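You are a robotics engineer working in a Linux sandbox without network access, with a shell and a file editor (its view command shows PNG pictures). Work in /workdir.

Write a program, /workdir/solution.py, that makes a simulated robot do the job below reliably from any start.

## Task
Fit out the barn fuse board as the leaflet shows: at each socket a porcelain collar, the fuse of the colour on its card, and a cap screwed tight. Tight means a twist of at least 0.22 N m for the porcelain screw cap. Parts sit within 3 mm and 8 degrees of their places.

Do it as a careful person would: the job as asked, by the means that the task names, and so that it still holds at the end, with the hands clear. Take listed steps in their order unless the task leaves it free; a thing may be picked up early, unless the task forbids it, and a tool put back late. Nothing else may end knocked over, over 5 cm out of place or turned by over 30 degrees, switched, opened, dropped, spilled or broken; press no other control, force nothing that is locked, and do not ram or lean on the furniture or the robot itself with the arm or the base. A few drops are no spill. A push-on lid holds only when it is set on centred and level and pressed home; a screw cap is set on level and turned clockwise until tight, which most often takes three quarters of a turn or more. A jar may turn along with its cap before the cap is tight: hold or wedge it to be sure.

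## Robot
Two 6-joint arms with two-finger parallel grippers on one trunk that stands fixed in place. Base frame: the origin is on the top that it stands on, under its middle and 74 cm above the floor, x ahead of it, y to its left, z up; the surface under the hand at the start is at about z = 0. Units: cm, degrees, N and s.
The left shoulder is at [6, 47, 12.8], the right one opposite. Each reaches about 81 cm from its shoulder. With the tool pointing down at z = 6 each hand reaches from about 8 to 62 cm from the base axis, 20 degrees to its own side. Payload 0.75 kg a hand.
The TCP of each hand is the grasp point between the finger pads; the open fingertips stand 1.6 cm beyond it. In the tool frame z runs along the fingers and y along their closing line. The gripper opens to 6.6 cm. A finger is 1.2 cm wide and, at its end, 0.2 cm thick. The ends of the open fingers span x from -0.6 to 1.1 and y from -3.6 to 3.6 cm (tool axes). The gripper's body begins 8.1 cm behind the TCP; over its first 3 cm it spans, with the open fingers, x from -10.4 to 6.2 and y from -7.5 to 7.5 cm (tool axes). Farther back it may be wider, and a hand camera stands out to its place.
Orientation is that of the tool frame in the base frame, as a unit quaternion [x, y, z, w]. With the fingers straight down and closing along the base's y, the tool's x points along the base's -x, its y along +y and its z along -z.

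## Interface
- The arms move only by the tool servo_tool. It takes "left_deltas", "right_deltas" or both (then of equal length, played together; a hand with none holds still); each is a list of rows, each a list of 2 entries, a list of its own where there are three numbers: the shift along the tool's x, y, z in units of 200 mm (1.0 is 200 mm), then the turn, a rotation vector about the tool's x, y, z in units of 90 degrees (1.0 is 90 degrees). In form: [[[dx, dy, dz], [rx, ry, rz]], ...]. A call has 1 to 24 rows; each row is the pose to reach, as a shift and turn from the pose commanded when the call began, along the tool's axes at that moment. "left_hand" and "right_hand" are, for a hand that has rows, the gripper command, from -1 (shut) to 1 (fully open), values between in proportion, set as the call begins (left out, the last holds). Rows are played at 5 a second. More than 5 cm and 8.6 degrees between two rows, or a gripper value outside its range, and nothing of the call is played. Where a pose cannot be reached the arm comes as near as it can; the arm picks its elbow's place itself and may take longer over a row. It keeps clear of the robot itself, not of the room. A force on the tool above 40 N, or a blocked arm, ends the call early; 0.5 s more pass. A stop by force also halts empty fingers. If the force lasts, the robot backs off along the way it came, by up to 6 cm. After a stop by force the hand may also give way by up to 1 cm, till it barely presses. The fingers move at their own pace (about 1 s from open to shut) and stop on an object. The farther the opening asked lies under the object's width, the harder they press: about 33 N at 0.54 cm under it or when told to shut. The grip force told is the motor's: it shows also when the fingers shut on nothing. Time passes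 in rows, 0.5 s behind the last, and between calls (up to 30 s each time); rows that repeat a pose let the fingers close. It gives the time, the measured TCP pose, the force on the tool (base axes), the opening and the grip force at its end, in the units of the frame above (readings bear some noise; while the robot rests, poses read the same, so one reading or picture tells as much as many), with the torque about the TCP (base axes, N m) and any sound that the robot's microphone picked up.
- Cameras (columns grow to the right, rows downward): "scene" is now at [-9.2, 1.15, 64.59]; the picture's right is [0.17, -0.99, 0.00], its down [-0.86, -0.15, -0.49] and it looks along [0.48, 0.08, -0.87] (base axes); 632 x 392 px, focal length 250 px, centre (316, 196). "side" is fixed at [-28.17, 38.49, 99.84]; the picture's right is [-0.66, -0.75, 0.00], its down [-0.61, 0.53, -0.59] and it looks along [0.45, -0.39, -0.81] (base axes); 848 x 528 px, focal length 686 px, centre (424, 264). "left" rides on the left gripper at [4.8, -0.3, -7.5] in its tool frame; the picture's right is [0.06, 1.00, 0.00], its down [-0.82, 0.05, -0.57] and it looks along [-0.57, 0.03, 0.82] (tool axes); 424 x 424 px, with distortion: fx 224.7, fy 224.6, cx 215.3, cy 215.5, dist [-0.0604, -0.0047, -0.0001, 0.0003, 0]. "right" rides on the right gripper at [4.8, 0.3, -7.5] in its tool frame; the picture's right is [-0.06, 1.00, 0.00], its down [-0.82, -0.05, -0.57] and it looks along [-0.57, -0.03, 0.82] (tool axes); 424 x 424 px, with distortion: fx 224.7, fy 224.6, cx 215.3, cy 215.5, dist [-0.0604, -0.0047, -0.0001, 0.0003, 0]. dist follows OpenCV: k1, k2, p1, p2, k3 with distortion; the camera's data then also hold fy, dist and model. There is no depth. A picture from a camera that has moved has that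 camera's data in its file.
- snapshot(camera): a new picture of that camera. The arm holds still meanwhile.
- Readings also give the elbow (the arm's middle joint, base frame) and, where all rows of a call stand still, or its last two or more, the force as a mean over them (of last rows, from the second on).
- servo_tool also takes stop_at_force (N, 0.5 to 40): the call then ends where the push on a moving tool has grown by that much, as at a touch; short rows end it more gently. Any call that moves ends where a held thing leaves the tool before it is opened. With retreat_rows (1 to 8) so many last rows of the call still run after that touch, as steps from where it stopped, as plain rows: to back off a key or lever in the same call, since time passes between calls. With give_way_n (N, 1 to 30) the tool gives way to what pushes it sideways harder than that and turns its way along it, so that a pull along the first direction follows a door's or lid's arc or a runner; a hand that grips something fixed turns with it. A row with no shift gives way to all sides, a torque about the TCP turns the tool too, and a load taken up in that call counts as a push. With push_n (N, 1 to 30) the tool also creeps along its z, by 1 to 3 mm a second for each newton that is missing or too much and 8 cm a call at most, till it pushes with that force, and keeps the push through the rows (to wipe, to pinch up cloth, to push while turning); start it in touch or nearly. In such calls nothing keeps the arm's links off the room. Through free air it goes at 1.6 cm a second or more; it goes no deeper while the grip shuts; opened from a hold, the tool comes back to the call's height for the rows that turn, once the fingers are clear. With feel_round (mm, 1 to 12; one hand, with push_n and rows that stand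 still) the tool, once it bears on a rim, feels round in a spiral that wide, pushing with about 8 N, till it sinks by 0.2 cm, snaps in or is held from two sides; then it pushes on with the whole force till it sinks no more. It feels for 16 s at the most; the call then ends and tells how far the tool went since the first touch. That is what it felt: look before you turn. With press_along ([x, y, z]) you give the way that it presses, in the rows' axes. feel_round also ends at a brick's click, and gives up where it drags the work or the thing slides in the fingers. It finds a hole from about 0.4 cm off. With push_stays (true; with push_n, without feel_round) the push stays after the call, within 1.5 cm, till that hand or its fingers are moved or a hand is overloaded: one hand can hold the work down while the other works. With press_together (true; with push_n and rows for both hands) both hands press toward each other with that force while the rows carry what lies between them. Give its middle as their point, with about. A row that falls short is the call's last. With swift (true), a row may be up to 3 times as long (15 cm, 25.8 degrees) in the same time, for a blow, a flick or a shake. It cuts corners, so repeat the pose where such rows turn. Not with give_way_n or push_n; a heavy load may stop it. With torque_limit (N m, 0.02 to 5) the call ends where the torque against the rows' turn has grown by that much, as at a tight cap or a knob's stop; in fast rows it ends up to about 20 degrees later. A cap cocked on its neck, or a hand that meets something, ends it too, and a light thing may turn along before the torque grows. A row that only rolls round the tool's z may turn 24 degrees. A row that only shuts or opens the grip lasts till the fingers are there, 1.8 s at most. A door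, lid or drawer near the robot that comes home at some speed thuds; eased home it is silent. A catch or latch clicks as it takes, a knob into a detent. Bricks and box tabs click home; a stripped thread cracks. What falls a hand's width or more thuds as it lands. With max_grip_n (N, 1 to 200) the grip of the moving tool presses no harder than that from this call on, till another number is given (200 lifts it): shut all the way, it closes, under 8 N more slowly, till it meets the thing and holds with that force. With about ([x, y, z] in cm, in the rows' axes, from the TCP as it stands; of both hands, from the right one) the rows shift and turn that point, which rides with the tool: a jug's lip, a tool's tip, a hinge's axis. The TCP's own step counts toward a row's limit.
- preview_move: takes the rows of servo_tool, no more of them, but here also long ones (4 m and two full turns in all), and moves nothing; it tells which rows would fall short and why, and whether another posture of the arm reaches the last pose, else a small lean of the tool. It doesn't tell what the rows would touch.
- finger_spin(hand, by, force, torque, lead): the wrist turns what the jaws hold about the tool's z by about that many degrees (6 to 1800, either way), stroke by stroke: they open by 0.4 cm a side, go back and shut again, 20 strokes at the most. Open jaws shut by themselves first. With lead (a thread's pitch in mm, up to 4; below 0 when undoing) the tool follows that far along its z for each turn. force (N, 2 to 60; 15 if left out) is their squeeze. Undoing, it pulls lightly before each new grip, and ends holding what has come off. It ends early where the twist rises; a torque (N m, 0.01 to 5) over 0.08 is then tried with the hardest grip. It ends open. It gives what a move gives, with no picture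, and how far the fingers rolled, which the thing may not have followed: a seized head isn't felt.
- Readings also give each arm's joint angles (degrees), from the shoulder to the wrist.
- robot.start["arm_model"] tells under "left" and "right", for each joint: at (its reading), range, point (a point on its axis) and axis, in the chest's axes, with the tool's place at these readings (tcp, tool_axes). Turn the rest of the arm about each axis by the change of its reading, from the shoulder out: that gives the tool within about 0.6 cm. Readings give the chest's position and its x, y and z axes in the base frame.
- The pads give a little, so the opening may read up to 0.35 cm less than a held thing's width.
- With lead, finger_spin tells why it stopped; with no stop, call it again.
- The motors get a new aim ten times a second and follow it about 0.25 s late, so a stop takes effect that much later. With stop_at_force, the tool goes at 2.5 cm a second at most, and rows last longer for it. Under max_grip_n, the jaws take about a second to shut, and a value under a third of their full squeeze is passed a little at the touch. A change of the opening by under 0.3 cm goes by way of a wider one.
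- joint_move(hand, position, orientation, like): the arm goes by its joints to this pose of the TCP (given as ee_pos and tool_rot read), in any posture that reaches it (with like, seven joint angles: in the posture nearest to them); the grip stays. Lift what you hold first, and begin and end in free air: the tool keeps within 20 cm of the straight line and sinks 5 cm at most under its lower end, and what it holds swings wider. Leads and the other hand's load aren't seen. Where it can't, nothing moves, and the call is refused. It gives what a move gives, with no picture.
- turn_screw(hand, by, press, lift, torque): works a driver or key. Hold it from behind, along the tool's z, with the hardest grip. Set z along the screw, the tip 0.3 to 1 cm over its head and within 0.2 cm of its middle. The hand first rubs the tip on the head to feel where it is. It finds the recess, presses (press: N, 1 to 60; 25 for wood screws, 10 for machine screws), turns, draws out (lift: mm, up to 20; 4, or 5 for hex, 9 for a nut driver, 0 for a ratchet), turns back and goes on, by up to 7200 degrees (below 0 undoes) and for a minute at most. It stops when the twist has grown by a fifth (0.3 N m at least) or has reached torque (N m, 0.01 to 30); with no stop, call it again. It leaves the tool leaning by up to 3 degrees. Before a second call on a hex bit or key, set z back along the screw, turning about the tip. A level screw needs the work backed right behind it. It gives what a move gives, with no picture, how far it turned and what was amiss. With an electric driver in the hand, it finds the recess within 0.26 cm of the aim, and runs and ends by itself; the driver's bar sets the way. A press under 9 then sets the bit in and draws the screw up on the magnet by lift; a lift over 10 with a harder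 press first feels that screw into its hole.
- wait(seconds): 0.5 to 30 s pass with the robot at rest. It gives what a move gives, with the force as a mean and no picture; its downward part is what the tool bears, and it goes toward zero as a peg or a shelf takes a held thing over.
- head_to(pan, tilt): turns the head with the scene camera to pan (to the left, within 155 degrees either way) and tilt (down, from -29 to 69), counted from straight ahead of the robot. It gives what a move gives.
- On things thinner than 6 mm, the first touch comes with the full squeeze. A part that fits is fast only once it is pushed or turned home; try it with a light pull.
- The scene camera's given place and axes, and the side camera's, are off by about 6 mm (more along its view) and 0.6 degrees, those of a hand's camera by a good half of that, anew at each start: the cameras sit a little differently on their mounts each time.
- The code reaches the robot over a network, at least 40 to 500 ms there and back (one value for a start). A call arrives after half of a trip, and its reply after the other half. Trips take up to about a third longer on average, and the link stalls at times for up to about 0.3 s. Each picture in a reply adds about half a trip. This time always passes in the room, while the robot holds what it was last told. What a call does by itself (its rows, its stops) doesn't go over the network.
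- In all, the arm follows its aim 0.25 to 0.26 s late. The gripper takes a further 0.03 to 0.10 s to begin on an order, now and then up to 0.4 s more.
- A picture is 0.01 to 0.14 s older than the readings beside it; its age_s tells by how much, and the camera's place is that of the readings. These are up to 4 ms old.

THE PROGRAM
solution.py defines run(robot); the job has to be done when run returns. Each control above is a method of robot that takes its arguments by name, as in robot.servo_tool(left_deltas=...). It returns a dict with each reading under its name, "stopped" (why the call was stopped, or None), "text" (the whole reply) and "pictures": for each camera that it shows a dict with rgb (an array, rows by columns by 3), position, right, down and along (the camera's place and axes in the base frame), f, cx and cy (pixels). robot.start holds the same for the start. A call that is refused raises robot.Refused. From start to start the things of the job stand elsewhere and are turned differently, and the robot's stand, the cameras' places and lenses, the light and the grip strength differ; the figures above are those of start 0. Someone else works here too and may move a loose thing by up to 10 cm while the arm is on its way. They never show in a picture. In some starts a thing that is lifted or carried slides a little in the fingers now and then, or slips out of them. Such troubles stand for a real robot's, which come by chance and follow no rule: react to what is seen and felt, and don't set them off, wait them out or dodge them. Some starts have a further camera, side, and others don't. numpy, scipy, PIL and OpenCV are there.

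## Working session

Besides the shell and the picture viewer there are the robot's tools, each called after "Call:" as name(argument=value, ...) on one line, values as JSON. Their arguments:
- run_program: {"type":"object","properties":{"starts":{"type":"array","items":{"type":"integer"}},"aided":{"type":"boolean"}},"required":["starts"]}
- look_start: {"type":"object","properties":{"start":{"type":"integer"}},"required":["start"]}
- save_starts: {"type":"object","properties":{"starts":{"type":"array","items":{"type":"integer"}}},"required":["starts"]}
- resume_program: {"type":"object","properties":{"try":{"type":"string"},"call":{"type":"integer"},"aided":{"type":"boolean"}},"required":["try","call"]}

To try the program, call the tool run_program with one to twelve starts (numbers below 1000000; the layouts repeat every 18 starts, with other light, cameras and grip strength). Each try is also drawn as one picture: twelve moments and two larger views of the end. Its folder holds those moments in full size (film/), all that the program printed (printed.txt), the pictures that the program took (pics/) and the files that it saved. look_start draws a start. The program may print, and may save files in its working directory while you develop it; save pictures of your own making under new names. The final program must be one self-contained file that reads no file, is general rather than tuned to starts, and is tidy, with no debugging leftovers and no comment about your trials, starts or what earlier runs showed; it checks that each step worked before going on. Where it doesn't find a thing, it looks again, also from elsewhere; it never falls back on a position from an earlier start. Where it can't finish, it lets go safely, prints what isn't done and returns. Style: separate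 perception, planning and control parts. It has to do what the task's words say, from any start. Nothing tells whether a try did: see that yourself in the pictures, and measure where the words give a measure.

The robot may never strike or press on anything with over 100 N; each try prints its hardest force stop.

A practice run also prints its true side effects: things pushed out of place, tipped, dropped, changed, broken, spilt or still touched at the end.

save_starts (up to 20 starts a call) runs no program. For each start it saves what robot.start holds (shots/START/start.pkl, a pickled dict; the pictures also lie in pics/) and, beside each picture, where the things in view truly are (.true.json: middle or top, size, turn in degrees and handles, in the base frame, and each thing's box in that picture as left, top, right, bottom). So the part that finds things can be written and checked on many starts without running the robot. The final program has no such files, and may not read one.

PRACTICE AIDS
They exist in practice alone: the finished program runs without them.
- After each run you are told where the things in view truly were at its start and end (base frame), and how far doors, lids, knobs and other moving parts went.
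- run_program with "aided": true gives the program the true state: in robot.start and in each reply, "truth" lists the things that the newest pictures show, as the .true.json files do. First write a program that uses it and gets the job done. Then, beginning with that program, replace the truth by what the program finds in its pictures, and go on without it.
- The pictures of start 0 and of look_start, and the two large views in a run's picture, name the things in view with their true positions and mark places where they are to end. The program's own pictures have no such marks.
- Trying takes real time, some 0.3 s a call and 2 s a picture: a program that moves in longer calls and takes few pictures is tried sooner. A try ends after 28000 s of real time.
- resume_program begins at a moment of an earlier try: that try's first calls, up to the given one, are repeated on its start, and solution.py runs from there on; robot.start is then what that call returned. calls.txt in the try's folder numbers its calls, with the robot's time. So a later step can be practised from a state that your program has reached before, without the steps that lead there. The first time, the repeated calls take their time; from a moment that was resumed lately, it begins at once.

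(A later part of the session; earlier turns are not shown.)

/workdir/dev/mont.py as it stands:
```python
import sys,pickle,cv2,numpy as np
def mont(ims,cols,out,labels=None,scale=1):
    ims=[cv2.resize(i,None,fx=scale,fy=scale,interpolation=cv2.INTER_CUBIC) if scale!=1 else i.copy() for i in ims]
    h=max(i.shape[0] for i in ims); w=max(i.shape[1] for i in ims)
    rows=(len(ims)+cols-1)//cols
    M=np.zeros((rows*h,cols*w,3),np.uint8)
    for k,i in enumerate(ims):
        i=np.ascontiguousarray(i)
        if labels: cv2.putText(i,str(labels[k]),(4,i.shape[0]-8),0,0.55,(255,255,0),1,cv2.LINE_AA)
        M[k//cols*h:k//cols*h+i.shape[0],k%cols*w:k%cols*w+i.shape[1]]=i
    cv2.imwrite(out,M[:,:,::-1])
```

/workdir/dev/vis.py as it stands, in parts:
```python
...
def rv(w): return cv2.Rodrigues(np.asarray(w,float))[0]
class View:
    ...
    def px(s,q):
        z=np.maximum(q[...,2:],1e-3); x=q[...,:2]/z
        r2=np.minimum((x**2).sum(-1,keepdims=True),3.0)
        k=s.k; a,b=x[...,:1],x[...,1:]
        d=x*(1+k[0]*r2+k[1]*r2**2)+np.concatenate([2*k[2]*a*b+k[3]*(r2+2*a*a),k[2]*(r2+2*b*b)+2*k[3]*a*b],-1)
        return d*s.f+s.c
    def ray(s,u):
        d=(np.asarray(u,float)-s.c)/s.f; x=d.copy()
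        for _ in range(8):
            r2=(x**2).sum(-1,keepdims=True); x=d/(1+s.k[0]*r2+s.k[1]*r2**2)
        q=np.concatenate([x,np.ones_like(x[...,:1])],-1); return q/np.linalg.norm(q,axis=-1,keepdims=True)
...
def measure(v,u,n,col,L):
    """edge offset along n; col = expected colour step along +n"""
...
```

View /workdir/v/a.png

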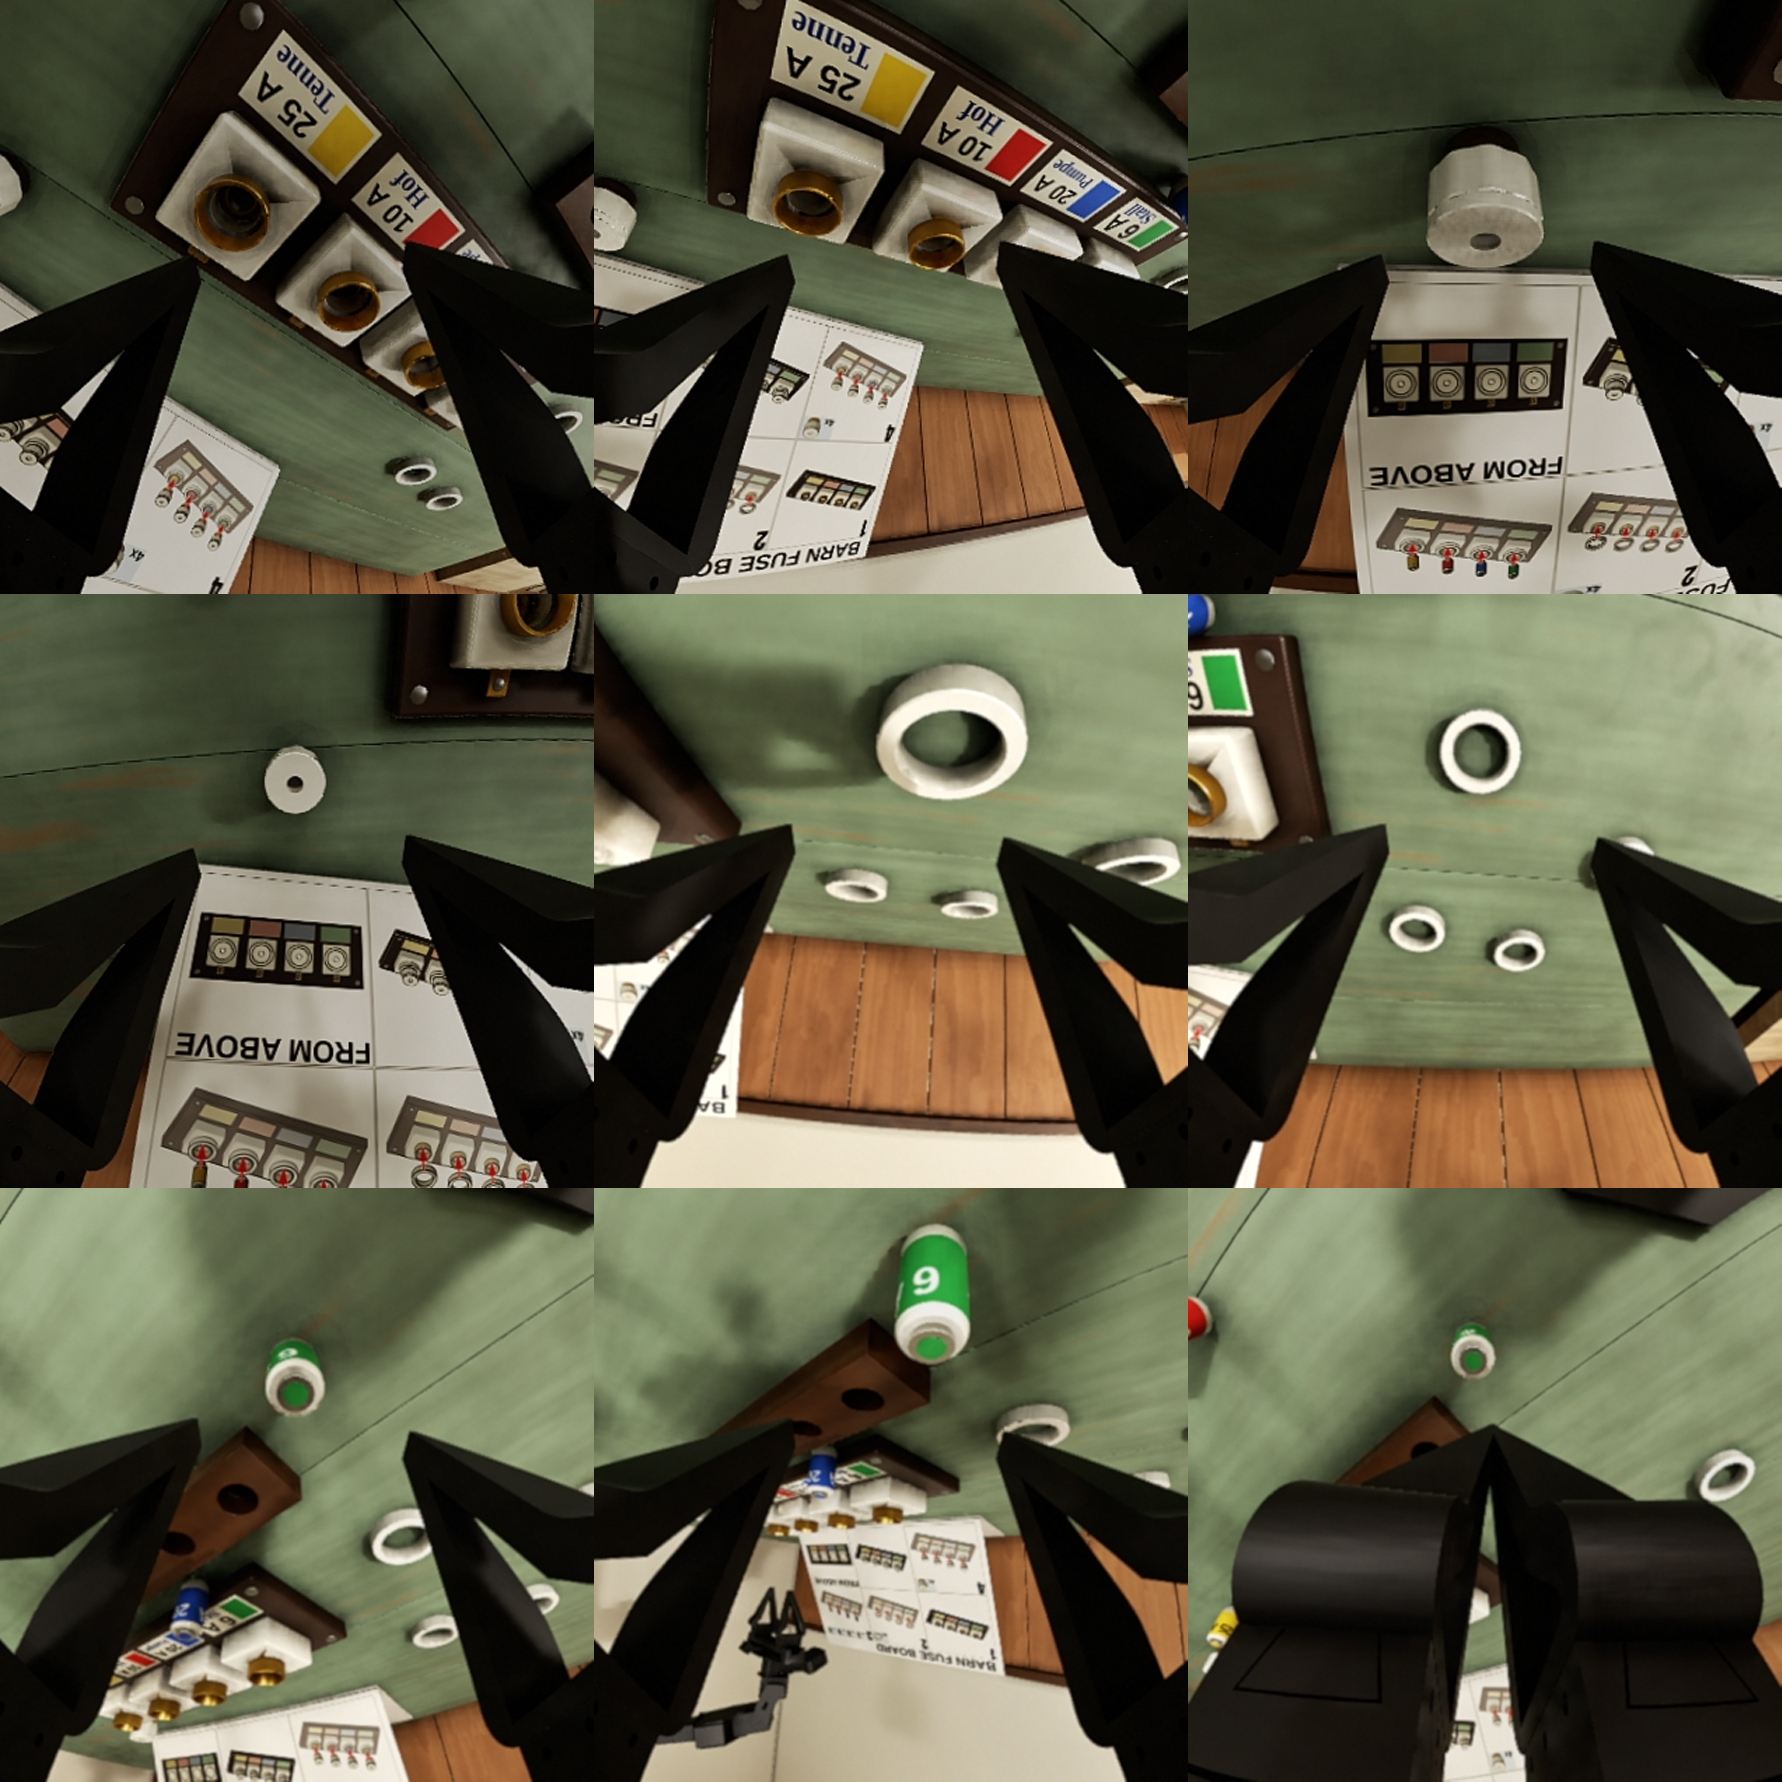

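```bash
cd /workdir; cat > /tmp/a.py <<'E'
import sys; sys.path.insert(0,'/workdir/dev')
from vis import *
from mont import mont
ims=[]
for i in range(18):
    s=pickle.load(open(f'shots/{i}/start.pkl','rb'))
    T={}
    for c in ('scene','side','left','right'):
        try:
            for t in json.load(open(f'shots/{i}/pics/000_{c}.true.json'))['things']: T[(t['name'],tuple(t['centre']))]=t
        except FileNotFoundError: pass
    b=[t for t in T.values() if t['name']=='fuse block']; l=[t for t in T.values() if 'leaflet' in t['name']]
    print(i,(round(b[0]['centre'][0]+13.5,1),round(b[0]['centre'][1]-13.1,1)) if b else None,[(t['centre'][:2],t['yaw']) for t in l],' '.join(f"{t['name'][0].upper()}{t['centre'][0]:.0f},{t['centre'][1]:.0f}" for t in T.values() if 'cartridge' in t['name']),{t['name'] for t in T.values() if not any(k in t['name'] for k in ('fuse','porc'))}, np.round(s['left_ee_pos']),np.round(s['right_ee_pos']))
    if i in (1,3,4,7,12,16): ims.append(s['pictures']['scene']['rgb'])
mont(ims,2,'v/a.png',scale=1.3)
E
python /tmp/a.py
```

```text
0 (25.0, 4.9) [] G29,35 B6,15 R29,-13 Y13,-1 set() [30. 37. 27.] [ 40. -47.  20.]
1 (40.0, -0.1) [([68.3, 6.0], -88.0)] G46,-18 B15,14 R53,-7 Y21,-4 set() [32. 27. 25.] [29. -1. 23.]
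2 (35.0, 4.9) [] G27,32 B10,22 R16,-4 Y24,0 set() [44. 41. 23.] [ 40. -47.  20.]
3 (35.0, 4.9) [([65.0, 3.2], -97.0)] G23,1 B48,13 R11,5 Y21,40 set() [36. 34. 27.] [29. -3. 25.]
4 (25.0, -0.1) [([48.4, 1.0], -97.0)] G2,-21 B32,-0 R-2,20 Y41,30 set() [35. 36. 28.] [29. -0. 23.]
5 (30.0, -0.1) [([51.1, -2.8], -98.0)] G34,18 B30,36 R20,30 Y6,6 set() [36. 31. 23.] [ 40. -47.  20.]
6 (40.0, -5.1) [([69.5, -11.8], -96.0)] G55,8 B28,28 R24,-6 Y50,-11 set() [31. 18. 26.] [34. -9. 23.]
7 (40.0, 4.9) [] G43,-14 B15,18 R28,-22 Y20,12 set() [39. 44. 30.] [ 40. -47.  20.]
8 (30.0, -0.1) [([58.4, -12.4], -101.0)] G13,28 B21,11 R1,17 Y17,-12 set() [28. 21. 29.] [28. -5. 28.]
9 (25.0, -0.1) [([48.8, -10.4], -74.0)] G4,20 B22,21 R11,-9 Y14,-15 set() [26. 33. 36.] [ 40. -47.  20.]
10 (30.0, 4.9) [] G16,-1 B35,40 R13,-9 Y1,28 set() [38. 43. 27.] [ 40. -47.  20.]
11 (40.0, -0.1) [([63.8, -4.0], -89.0)] G20,22 B47,14 R35,-28 Y32,33 set() [31. 28. 34.] [35. -6. 23.]
12 (25.0, -0.1) [([53.3, 4.2], -85.0)] G34,31 B39,30 R10,-11 Y5,20 set() [31. 36. 31.] [29. -1. 23.]
13 (30.0, 4.9) [] G-1,11 B19,40 R20,-21 Y7,15 set() [27. 38. 33.] [ 40. -47.  20.]
14 (35.0, -5.1) [([57.8, -11.0], -93.0)] G21,-5 B52,22 R21,30 Y33,21 set() [35. 22. 23.] [34. -9. 23.]
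15 (25.0, -5.1) [([55.9, -18.0], -88.0)] G34,-9 B6,-8 R5,8 Y23,13 set() [34.  9. 23.] [ 32. -14.  23.]
16 (40.0, -0.1) [] G50,2 B29,29 R23,-4 Y16,5 set() [35. 34. 27.] [29. -5. 28.]
17 (40.0, -0.1) [([71.6, 9.1], -91.0)] G25,-6 B31,-2 R52,-6 Y30,-11 set() [36. 21. 23.] [27. -9. 27.]
```

View /workdir/v/a.png

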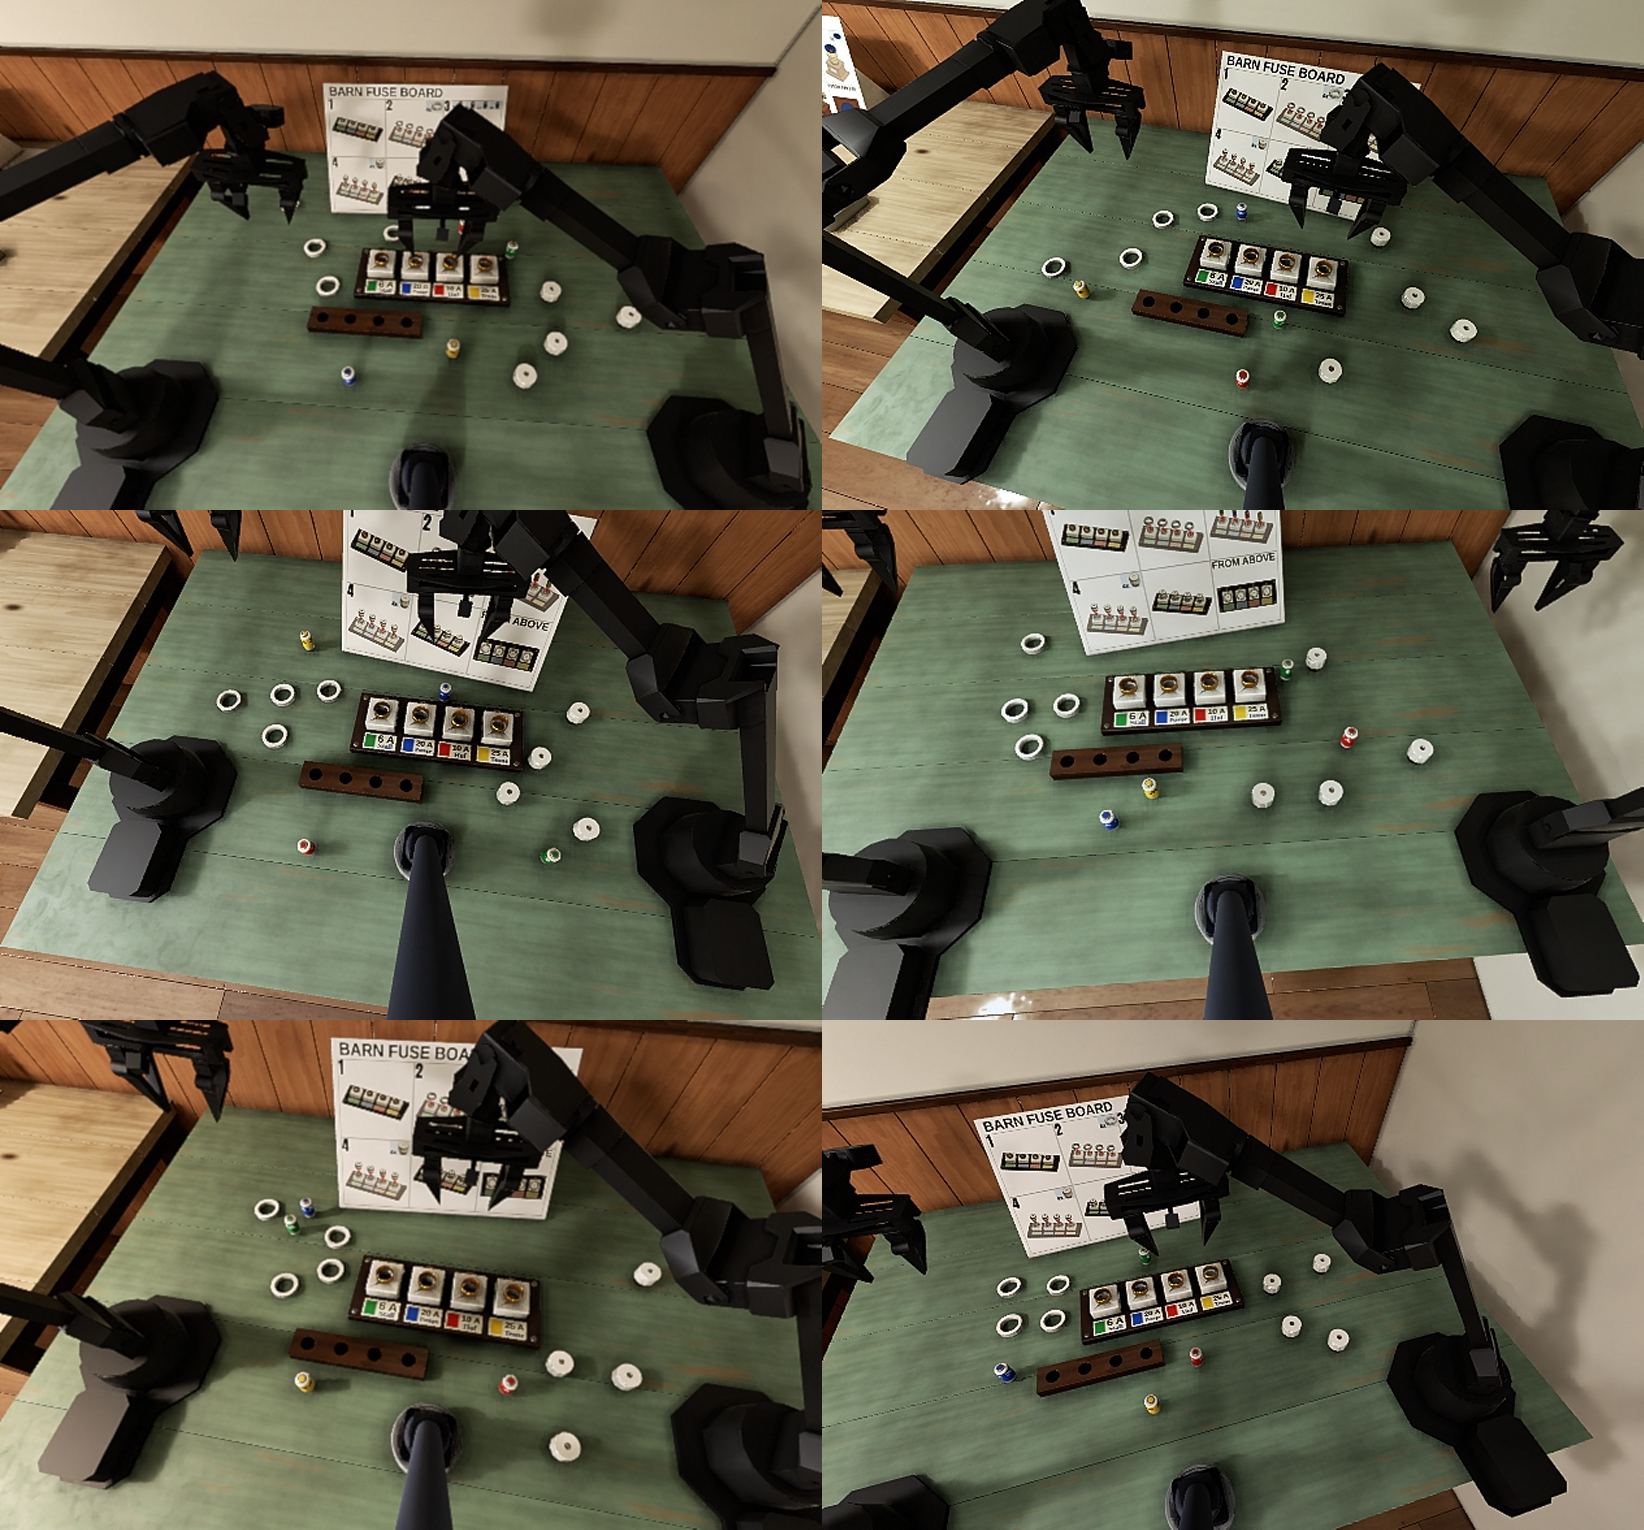

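```bash
cd /workdir; cat > /tmp/a.py <<'E'
import sys; sys.path.insert(0,'/workdir/dev')
from vis import *
from mont import mont
ims=[]
for side in ('left','right'):
    A=[]
    for i in range(18):
        s=pickle.load(open(f'shots/{i}/start.pkl','rb')); A.append(s['pictures'][side]['rgb'].astype(float))
    ims.append(cv2.resize((255*(np.mean(A,0)/255)**0.55).astype(np.uint8),None,fx=2,fy=2))
s,L=pickle.load(open('runs/004_start8/log.pkl','rb'))
for k in (30,31):
    im=L[k]['pic']['pictures'][L[k]['side']]['rgb'];ims.append(cv2.resize((255*(im/255.)**0.5).astype(np.uint8),None,fx=2,fy=2,interpolation=cv2.INTER_CUBIC)); print(L[k]['r']['left_opening'])
mont(ims,2,'v/a.png')
E
python /tmp/a.py
```

```text
4.99
3.29
```

View /workdir/v/a.png

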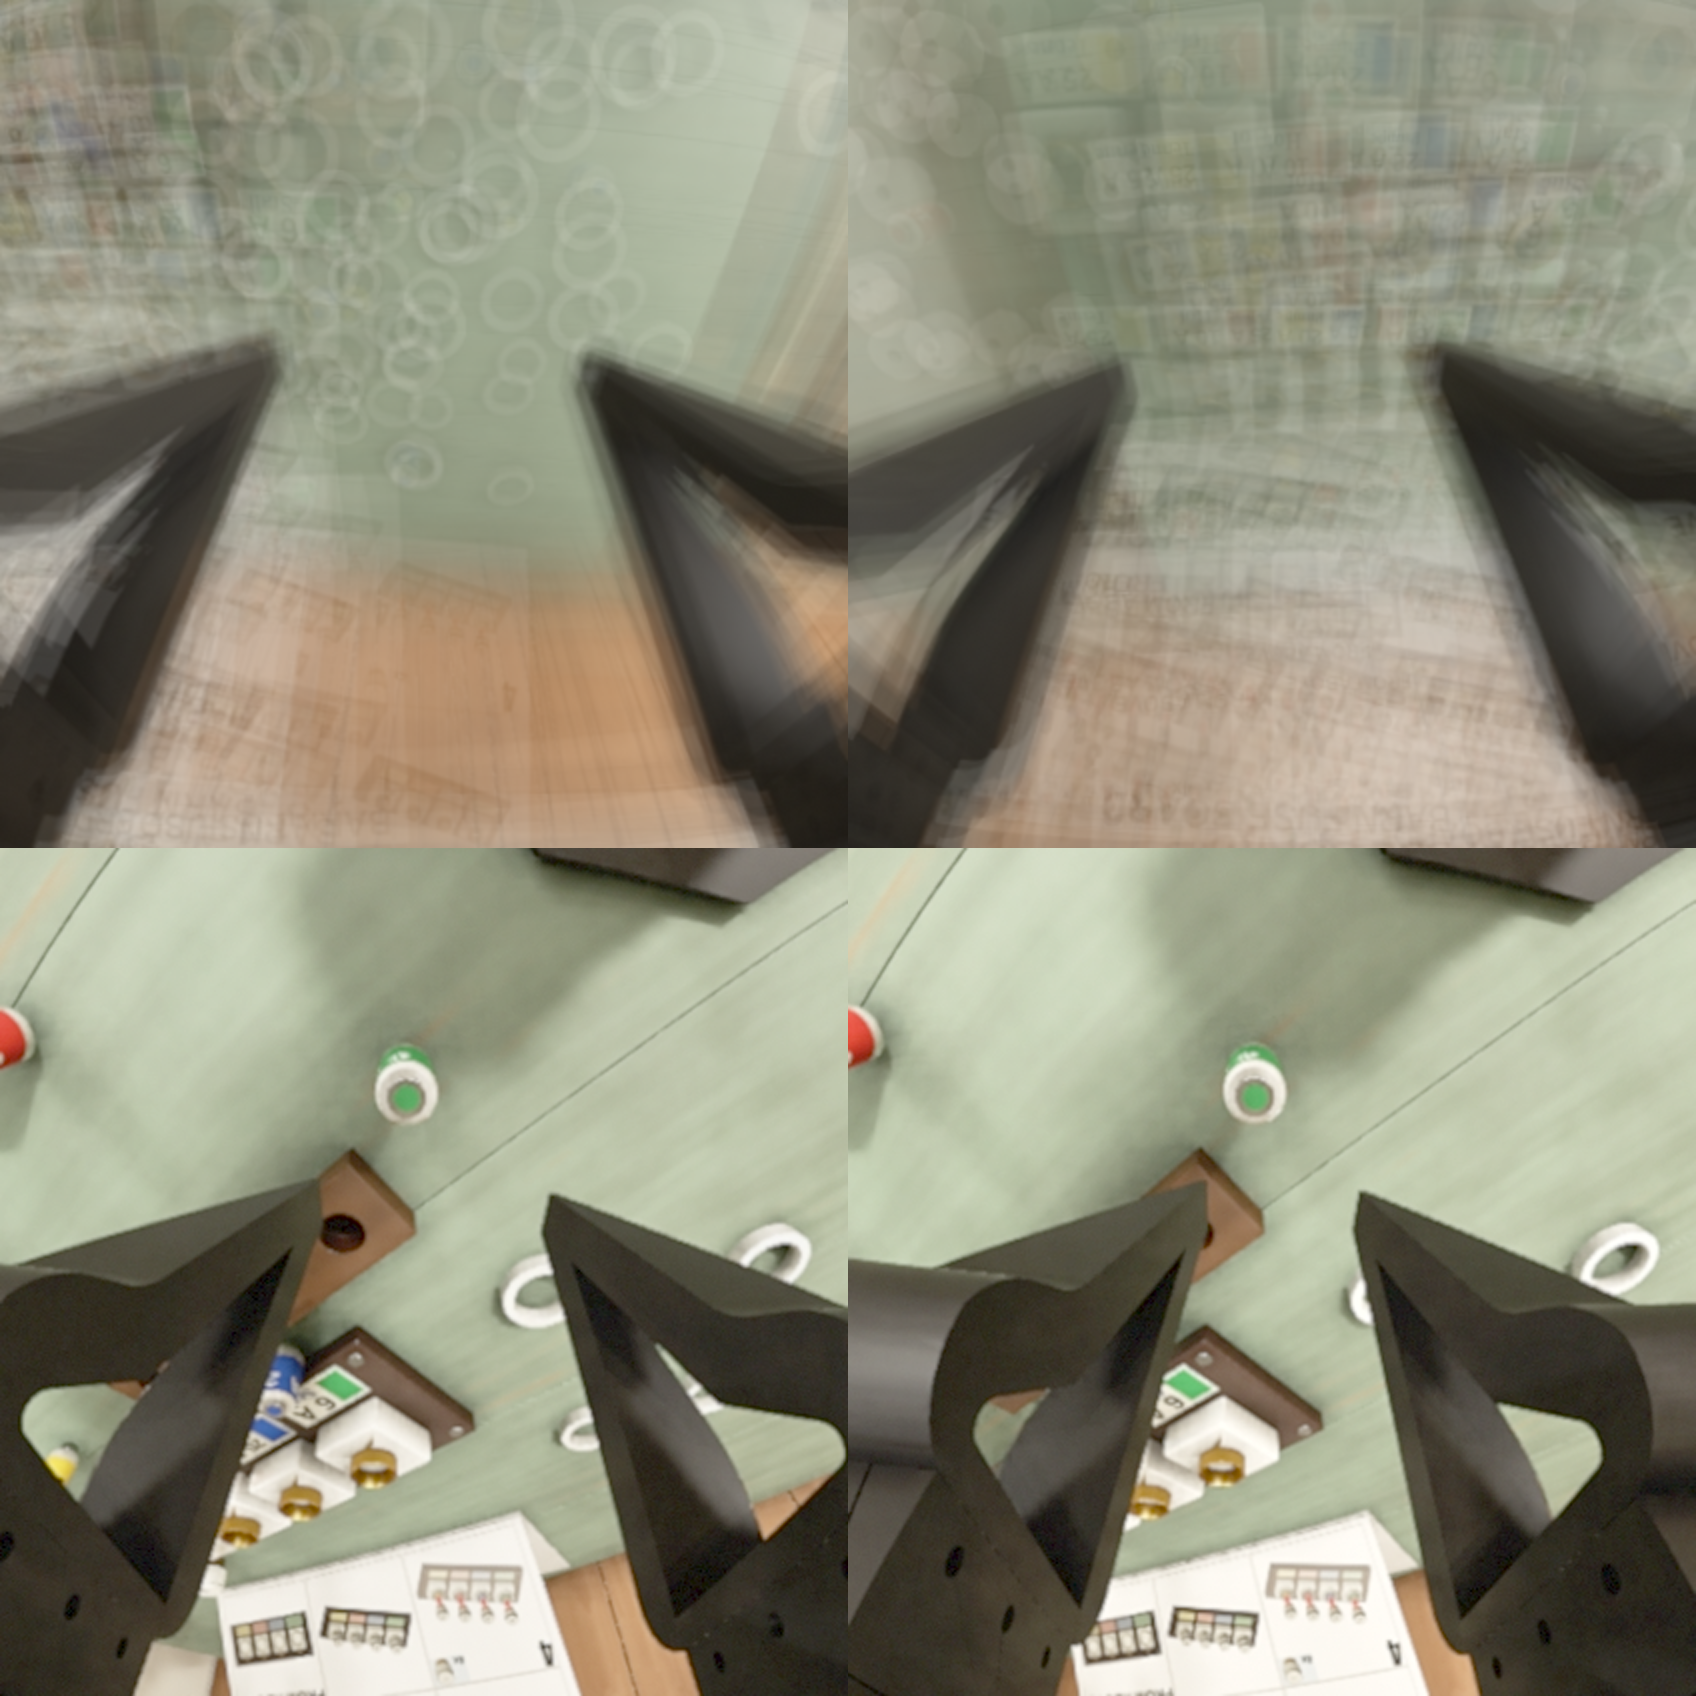

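```bash
cd /workdir; cat > dev/fing.py <<'E'
import sys; sys.path.insert(0,'/workdir/dev')
from fk import *
from mont import mont
MOUNT={'left':(np.array([[0.0606,-0.8161,-0.5747],[0.9982,0.0495,0.035],[0,-0.5758,0.8176]]),np.array([4.80,-0.30,-7.49])),'right':(np.array([[-0.0593,-0.8163,-0.5746],[0.9982,-0.0482,-0.0345],[0,-0.5756,0.8177]]),np.array([4.80,0.29,-7.49]))}
def back(v,side,u,y):
    R,t=MOUNT[side];d=R@v.ray(np.array(u,float));return t+d*(y-t[1])/d[1]
s=pickle.load(open('shots/0/start.pkl','rb'));v=View(s['pictures']['left'])
print([back(v,'left',u,y) for u,y in (((137,170),-3.3),((139,186),-3.3),((70,360),-3.3),((294,177),3.3),((291,192),3.3),((350,370),3.3),((0,215),-5.3),((424,226),5.3))])
def model(p,o):
    P=[];T=[]
    xa,za,xb,zb,xc,xd,yd,y0,yc=p
    for sg in (-1,1):
        for a,b,n in (((xb,y0,zb),(xc,yc,-5),24),((xa,y0,za),(xb,y0,zb),5),((xd,yd,-2.5),(xa,y0+0.12,za),20)):
            a=np.array(a)+[0,o/2,0];b=np.array(b)+[0,o/2,0];a[1]*=sg;b[1]*=sg
            t=np.linspace(.06,.94,n) if n>5 else np.linspace(.25,.75,n)
            P.append(a+(b-a)*t[:,None]);T.append(np.tile((b-a)*sg/np.linalg.norm(b-a),(n,1)))
    return np.vstack(P),np.vstack(T)
def obs(v,p,o,R,t,L):
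    P,T=model(p,o);u=v.px((P-t)@R);d=v.px((P+0.01*T-t)@R)-u;d/=np.linalg.norm(d,axis=1,keepdims=True);n=np.stack([-d[:,1],d[:,0]],1)
    V=(u>5).all(1)&(u<418).all(1);idx=np.nonzero(V)[0]
    off,st=measure(v,u[idx],n[idx],np.tile(np.ones(3)/3**.5,(len(idx),1)),L);ok=st>8
    return idx[ok],(u[idx]+off[:,None]*n[idx])[ok],n[idx][ok]
D=[]
for i in range(18):
    s=pickle.load(open(f'shots/{i}/start.pkl','rb'))
    for side in ('left','right'): D.append(dict(v=[(View(s['pictures'][side]),6.6)],side=side,x=np.zeros(6)))
for st in (0,2,8,11):
    s,L=pickle.load(open(f'runs/004_start{st}/log.pkl','rb'))
    D[2*st]['v']+=[(View(L[k]['pic']['pictures']['left']),L[k]['r']['left_opening']) for k in (29,30,31,32)]
p=np.array([0.45,1.6,-0.4,1.6,-2.3,1.6,2.0,0,0])
def pose(d,x): R,t=MOUNT[d['side']];return rv(np.radians(x[:3]))@R,t+x[3:]
for L in (16,12,8,5,3,2,2):
    for d in D:
        d['o']=[obs(v,p,o,*pose(d,d['x']),L) for v,o in d['v']]
    def f(x):
        out=[]
        for k,d in enumerate(D):
            y=x[9+6*k:15+6*k];R,t=pose(d,y)
            for (v,o),(i,m,n) in zip(d['v'],d['o']): out.append(((v.px((model(x[:9],o)[0][i]-t)@R)-m)*n).sum(1))
            out.append(y/[.4,.4,.4,.25,.25,.25]*0.5)
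        return np.concatenate(out)
    import scipy.sparse as sp
    rows=[sum(len(o[0]) for o in d['o'])+6 for d in D]
    S=sp.hstack([np.ones((sum(rows),9)),sp.block_diag([np.ones((r,6)) for r in rows])])
    r=least_squares(f,np.r_[p,np.concatenate([d['x'] for d in D])],jac_sparsity=S,loss='cauchy',f_scale=L/3,max_nfev=12)
    p=r.x[:9]
    for k,d in enumerate(D): d['x']=r.x[9+6*k:15+6*k]
    print(L,p,np.median(abs(r.fun)),len(r.fun))
X=np.array([d['x'] for d in D]);print(X.mean(0),X.std(0),X[[0,4,16,22]])
ims=[]
for d,j in ((D[0],0),(D[3],0),(D[16],3),(D[16],4)):
    v,o=d['v'][j];R,t=pose(d,d['x']);im=cv2.resize(v.rgb,None,fx=1.5,fy=1.5)
    for u in v.px((model(p,o)[0]-t)@R): cv2.circle(im,tuple(((u+.5)*12-4).astype(int)),10,(255,0,255),-1,cv2.LINE_AA,3)
    ims.append(im)
mont(ims,2,'v/a.png')
E
python dev/fing.py
```

```text
[array([ 0.813, -3.3  ,  1.156]), array([ 0.081, -3.3  ,  1.122]), array([-0.933, -3.3  , -5.437]), array([0.899, 3.3  , 1.147]), array([0.242, 3.3  , 1.019]), array([-0.948,  3.3  , -5.496]), array([ 1.583, -5.3  , -3.36 ]), array([ 1.774,  5.3  , -3.214])]
16 [ 0.676  1.832 -0.436  1.619 -2.063  1.513  2.244  0.109  0.294] 1.6687236494778153 4940
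12 [ 0.656  1.838 -0.405  1.627 -2.061  1.499  2.191  0.084  0.404] 0.9133040856637794 5140
8 [ 0.665  1.846 -0.345  1.626 -2.048  1.511  2.16   0.051  0.4  ] 0.6266500747262029 4984
5 [ 0.674  1.844 -0.34   1.629 -2.086  1.521  2.16   0.049  0.42 ] 0.5439777789090694 4804
3 [ 0.674  1.839 -0.334  1.633 -2.123  1.52   2.158  0.047  0.438] 0.44370610551833317 4554
2 [ 0.677  1.84  -0.32   1.636 -2.134  1.525  2.154  0.044  0.445] 0.3604508069498335 4255
2 [ 0.679  1.833 -0.316  1.639 -2.148  1.527  2.149  0.046  0.45 ] 0.3311430184854291 4232
[-0.001 -0.002  0.    -0.021  0.011 -0.001] [0.022 0.021 0.03  0.164 0.171 0.079] [[ 0.024  0.027  0.087 -0.18  -0.269  0.282]
 [-0.026 -0.011  0.006 -0.043  0.059 -0.035]
 [ 0.021 -0.007 -0.014 -0.127 -0.033  0.039]
 [ 0.042 -0.035 -0.017 -0.431 -0.072  0.018]]
```

View /workdir/v/a.png

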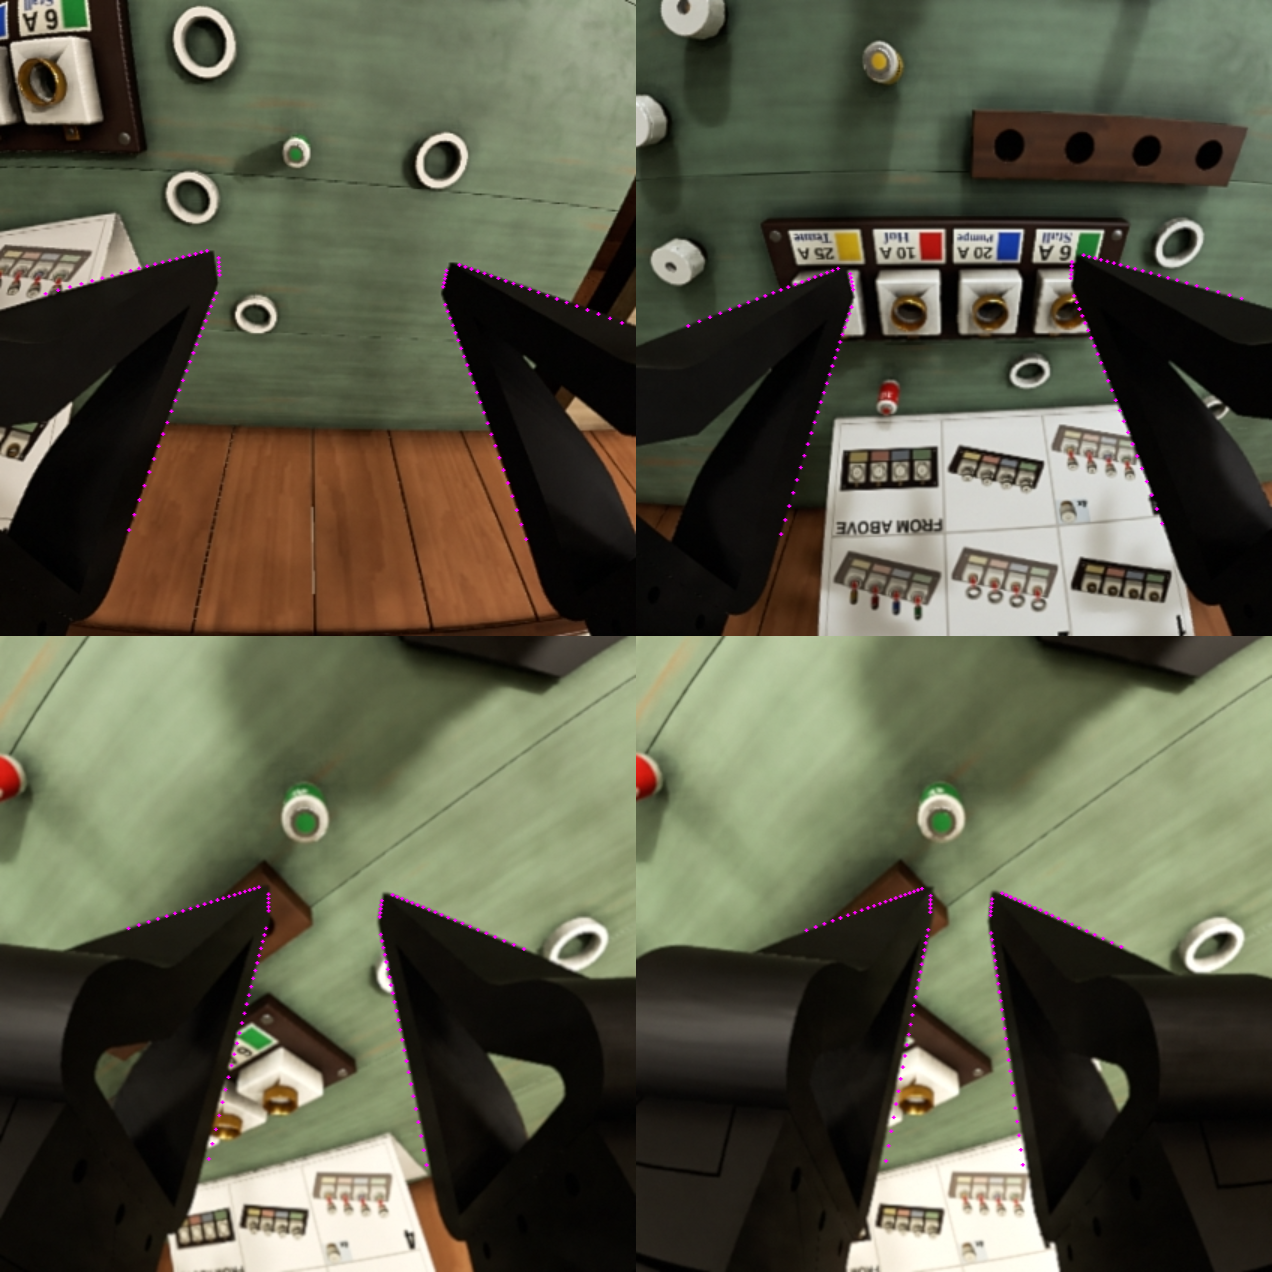

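```bash
cd /workdir; python - <<'E'
import re
s=open('dev/fing.py').read()
old=s[s.index("    def f(x):"):s.index("X=np.array([d['x']")]
new='''    def f(d,x):
        R,t=pose(d,x[9:]);return np.concatenate([((v.px((model(x[:9],o)[0][i]-t)@R)-m)*n).sum(1) for (v,o),(i,m,n) in zip(d['v'],d['o'])])
    for it in range(4):
        N=9+6*len(D);H=np.eye(N)*1e-3;g=np.zeros(N);al=[]
        for k,d in enumerate(D):
            x=np.r_[p,d['x']];r=f(d,x);J=np.array([(f(d,x+1e-4*e)-r)/1e-4 for e in np.eye(15)]).T;w=1/(1+(r/(L/3))**2)
            ix=np.r_[:9,9+6*k:15+6*k];H[np.ix_(ix,ix)]+=J.T@(w[:,None]*J);g[ix]+=J.T@(w*r);al.append(r)
            pr=1/np.array([.4,.4,.4,.25,.25,.25])**2;H[ix[9:],ix[9:]]+=pr;g[ix[9:]]+=pr*d['x']
        dx=-np.linalg.solve(H,g);p=p+dx[:9]
        for k,d in enumerate(D): d['x']=d['x']+dx[9+6*k:15+6*k]
    al=np.concatenate(al);print(L,p,np.median(abs(al)),len(al))
'''
s=s.replace(old,new).replace("p=np.array([0.45,1.6,-0.4,1.6,-2.3,1.6,2.0,0,0])","p=np.array([0.75,1.4,0.0,1.3,-1.0,1.6,1.8,0,0])")
open('dev/fing.py','w').write(s)
E
python dev/fing.py
```

```text
[array([ 0.813, -3.3  ,  1.156]), array([ 0.081, -3.3  ,  1.122]), array([-0.933, -3.3  , -5.437]), array([0.899, 3.3  , 1.147]), array([0.242, 3.3  , 1.019]), array([-0.948,  3.3  , -5.496]), array([ 1.583, -5.3  , -3.36 ]), array([ 1.774,  5.3  , -3.214])]
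16 [ 0.865  1.525 -0.129  1.465 -2.222  1.604  2.092 -0.027  0.51 ] 0.19796389638002143 4973
12 [ 0.849  1.524 -0.157  1.542 -2.485  1.628  1.999 -0.011  0.634] 0.1438803992489055 4992
8 [ 0.847  1.523 -0.16   1.525 -2.502  1.623  1.996 -0.01   0.643] 0.11117478053679844 4973
5 [ 0.848  1.519 -0.159  1.518 -2.504  1.622  1.992 -0.011  0.645] 0.09712263687570899 4916
3 [ 0.845  1.521 -0.161  1.519 -2.507  1.623  1.987 -0.009  0.647] 0.09240036435353408 4868
2 [ 0.845  1.522 -0.162  1.519 -2.506  1.622  1.988 -0.009  0.647] 0.09101688640724584 4843
2 [ 0.845  1.522 -0.162  1.519 -2.507  1.623  1.988 -0.009  0.647] 0.09054939340312722 4845
[-0.015 -0.     0.073 -0.     0.021 -0.   ] [0.221 0.128 0.204 0.239 0.248 0.334] [[-0.508  0.04   0.36  -0.158 -0.279  0.37 ]
 [-0.329 -0.003 -0.023  0.01   0.018 -0.081]
 [ 0.059  0.033 -0.142 -0.075 -0.047 -0.013]
 [ 0.27  -0.322 -0.111 -0.353 -0.06   0.051]]
```

```bash
cd /workdir; cat > /tmp/a.py <<'E'
import sys; sys.path.insert(0,'/workdir/dev')
from vis import *
from mont import mont
ims=[]
for st in (0,2,11):
  s,L=pickle.load(open(f'runs/004_start{st}/log.pkl','rb'))
  for k in (13,14,25,29):
    im=L[k]['pic']['pictures'][L[k]['side']]['rgb'];ims.append(cv2.resize(im[10:200,120:310],None,fx=2.3,fy=2.3,interpolation=cv2.INTER_CUBIC))
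mont(ims,4,'v/a.png')
E
python /tmp/a.py
```

```text
(no output)
```

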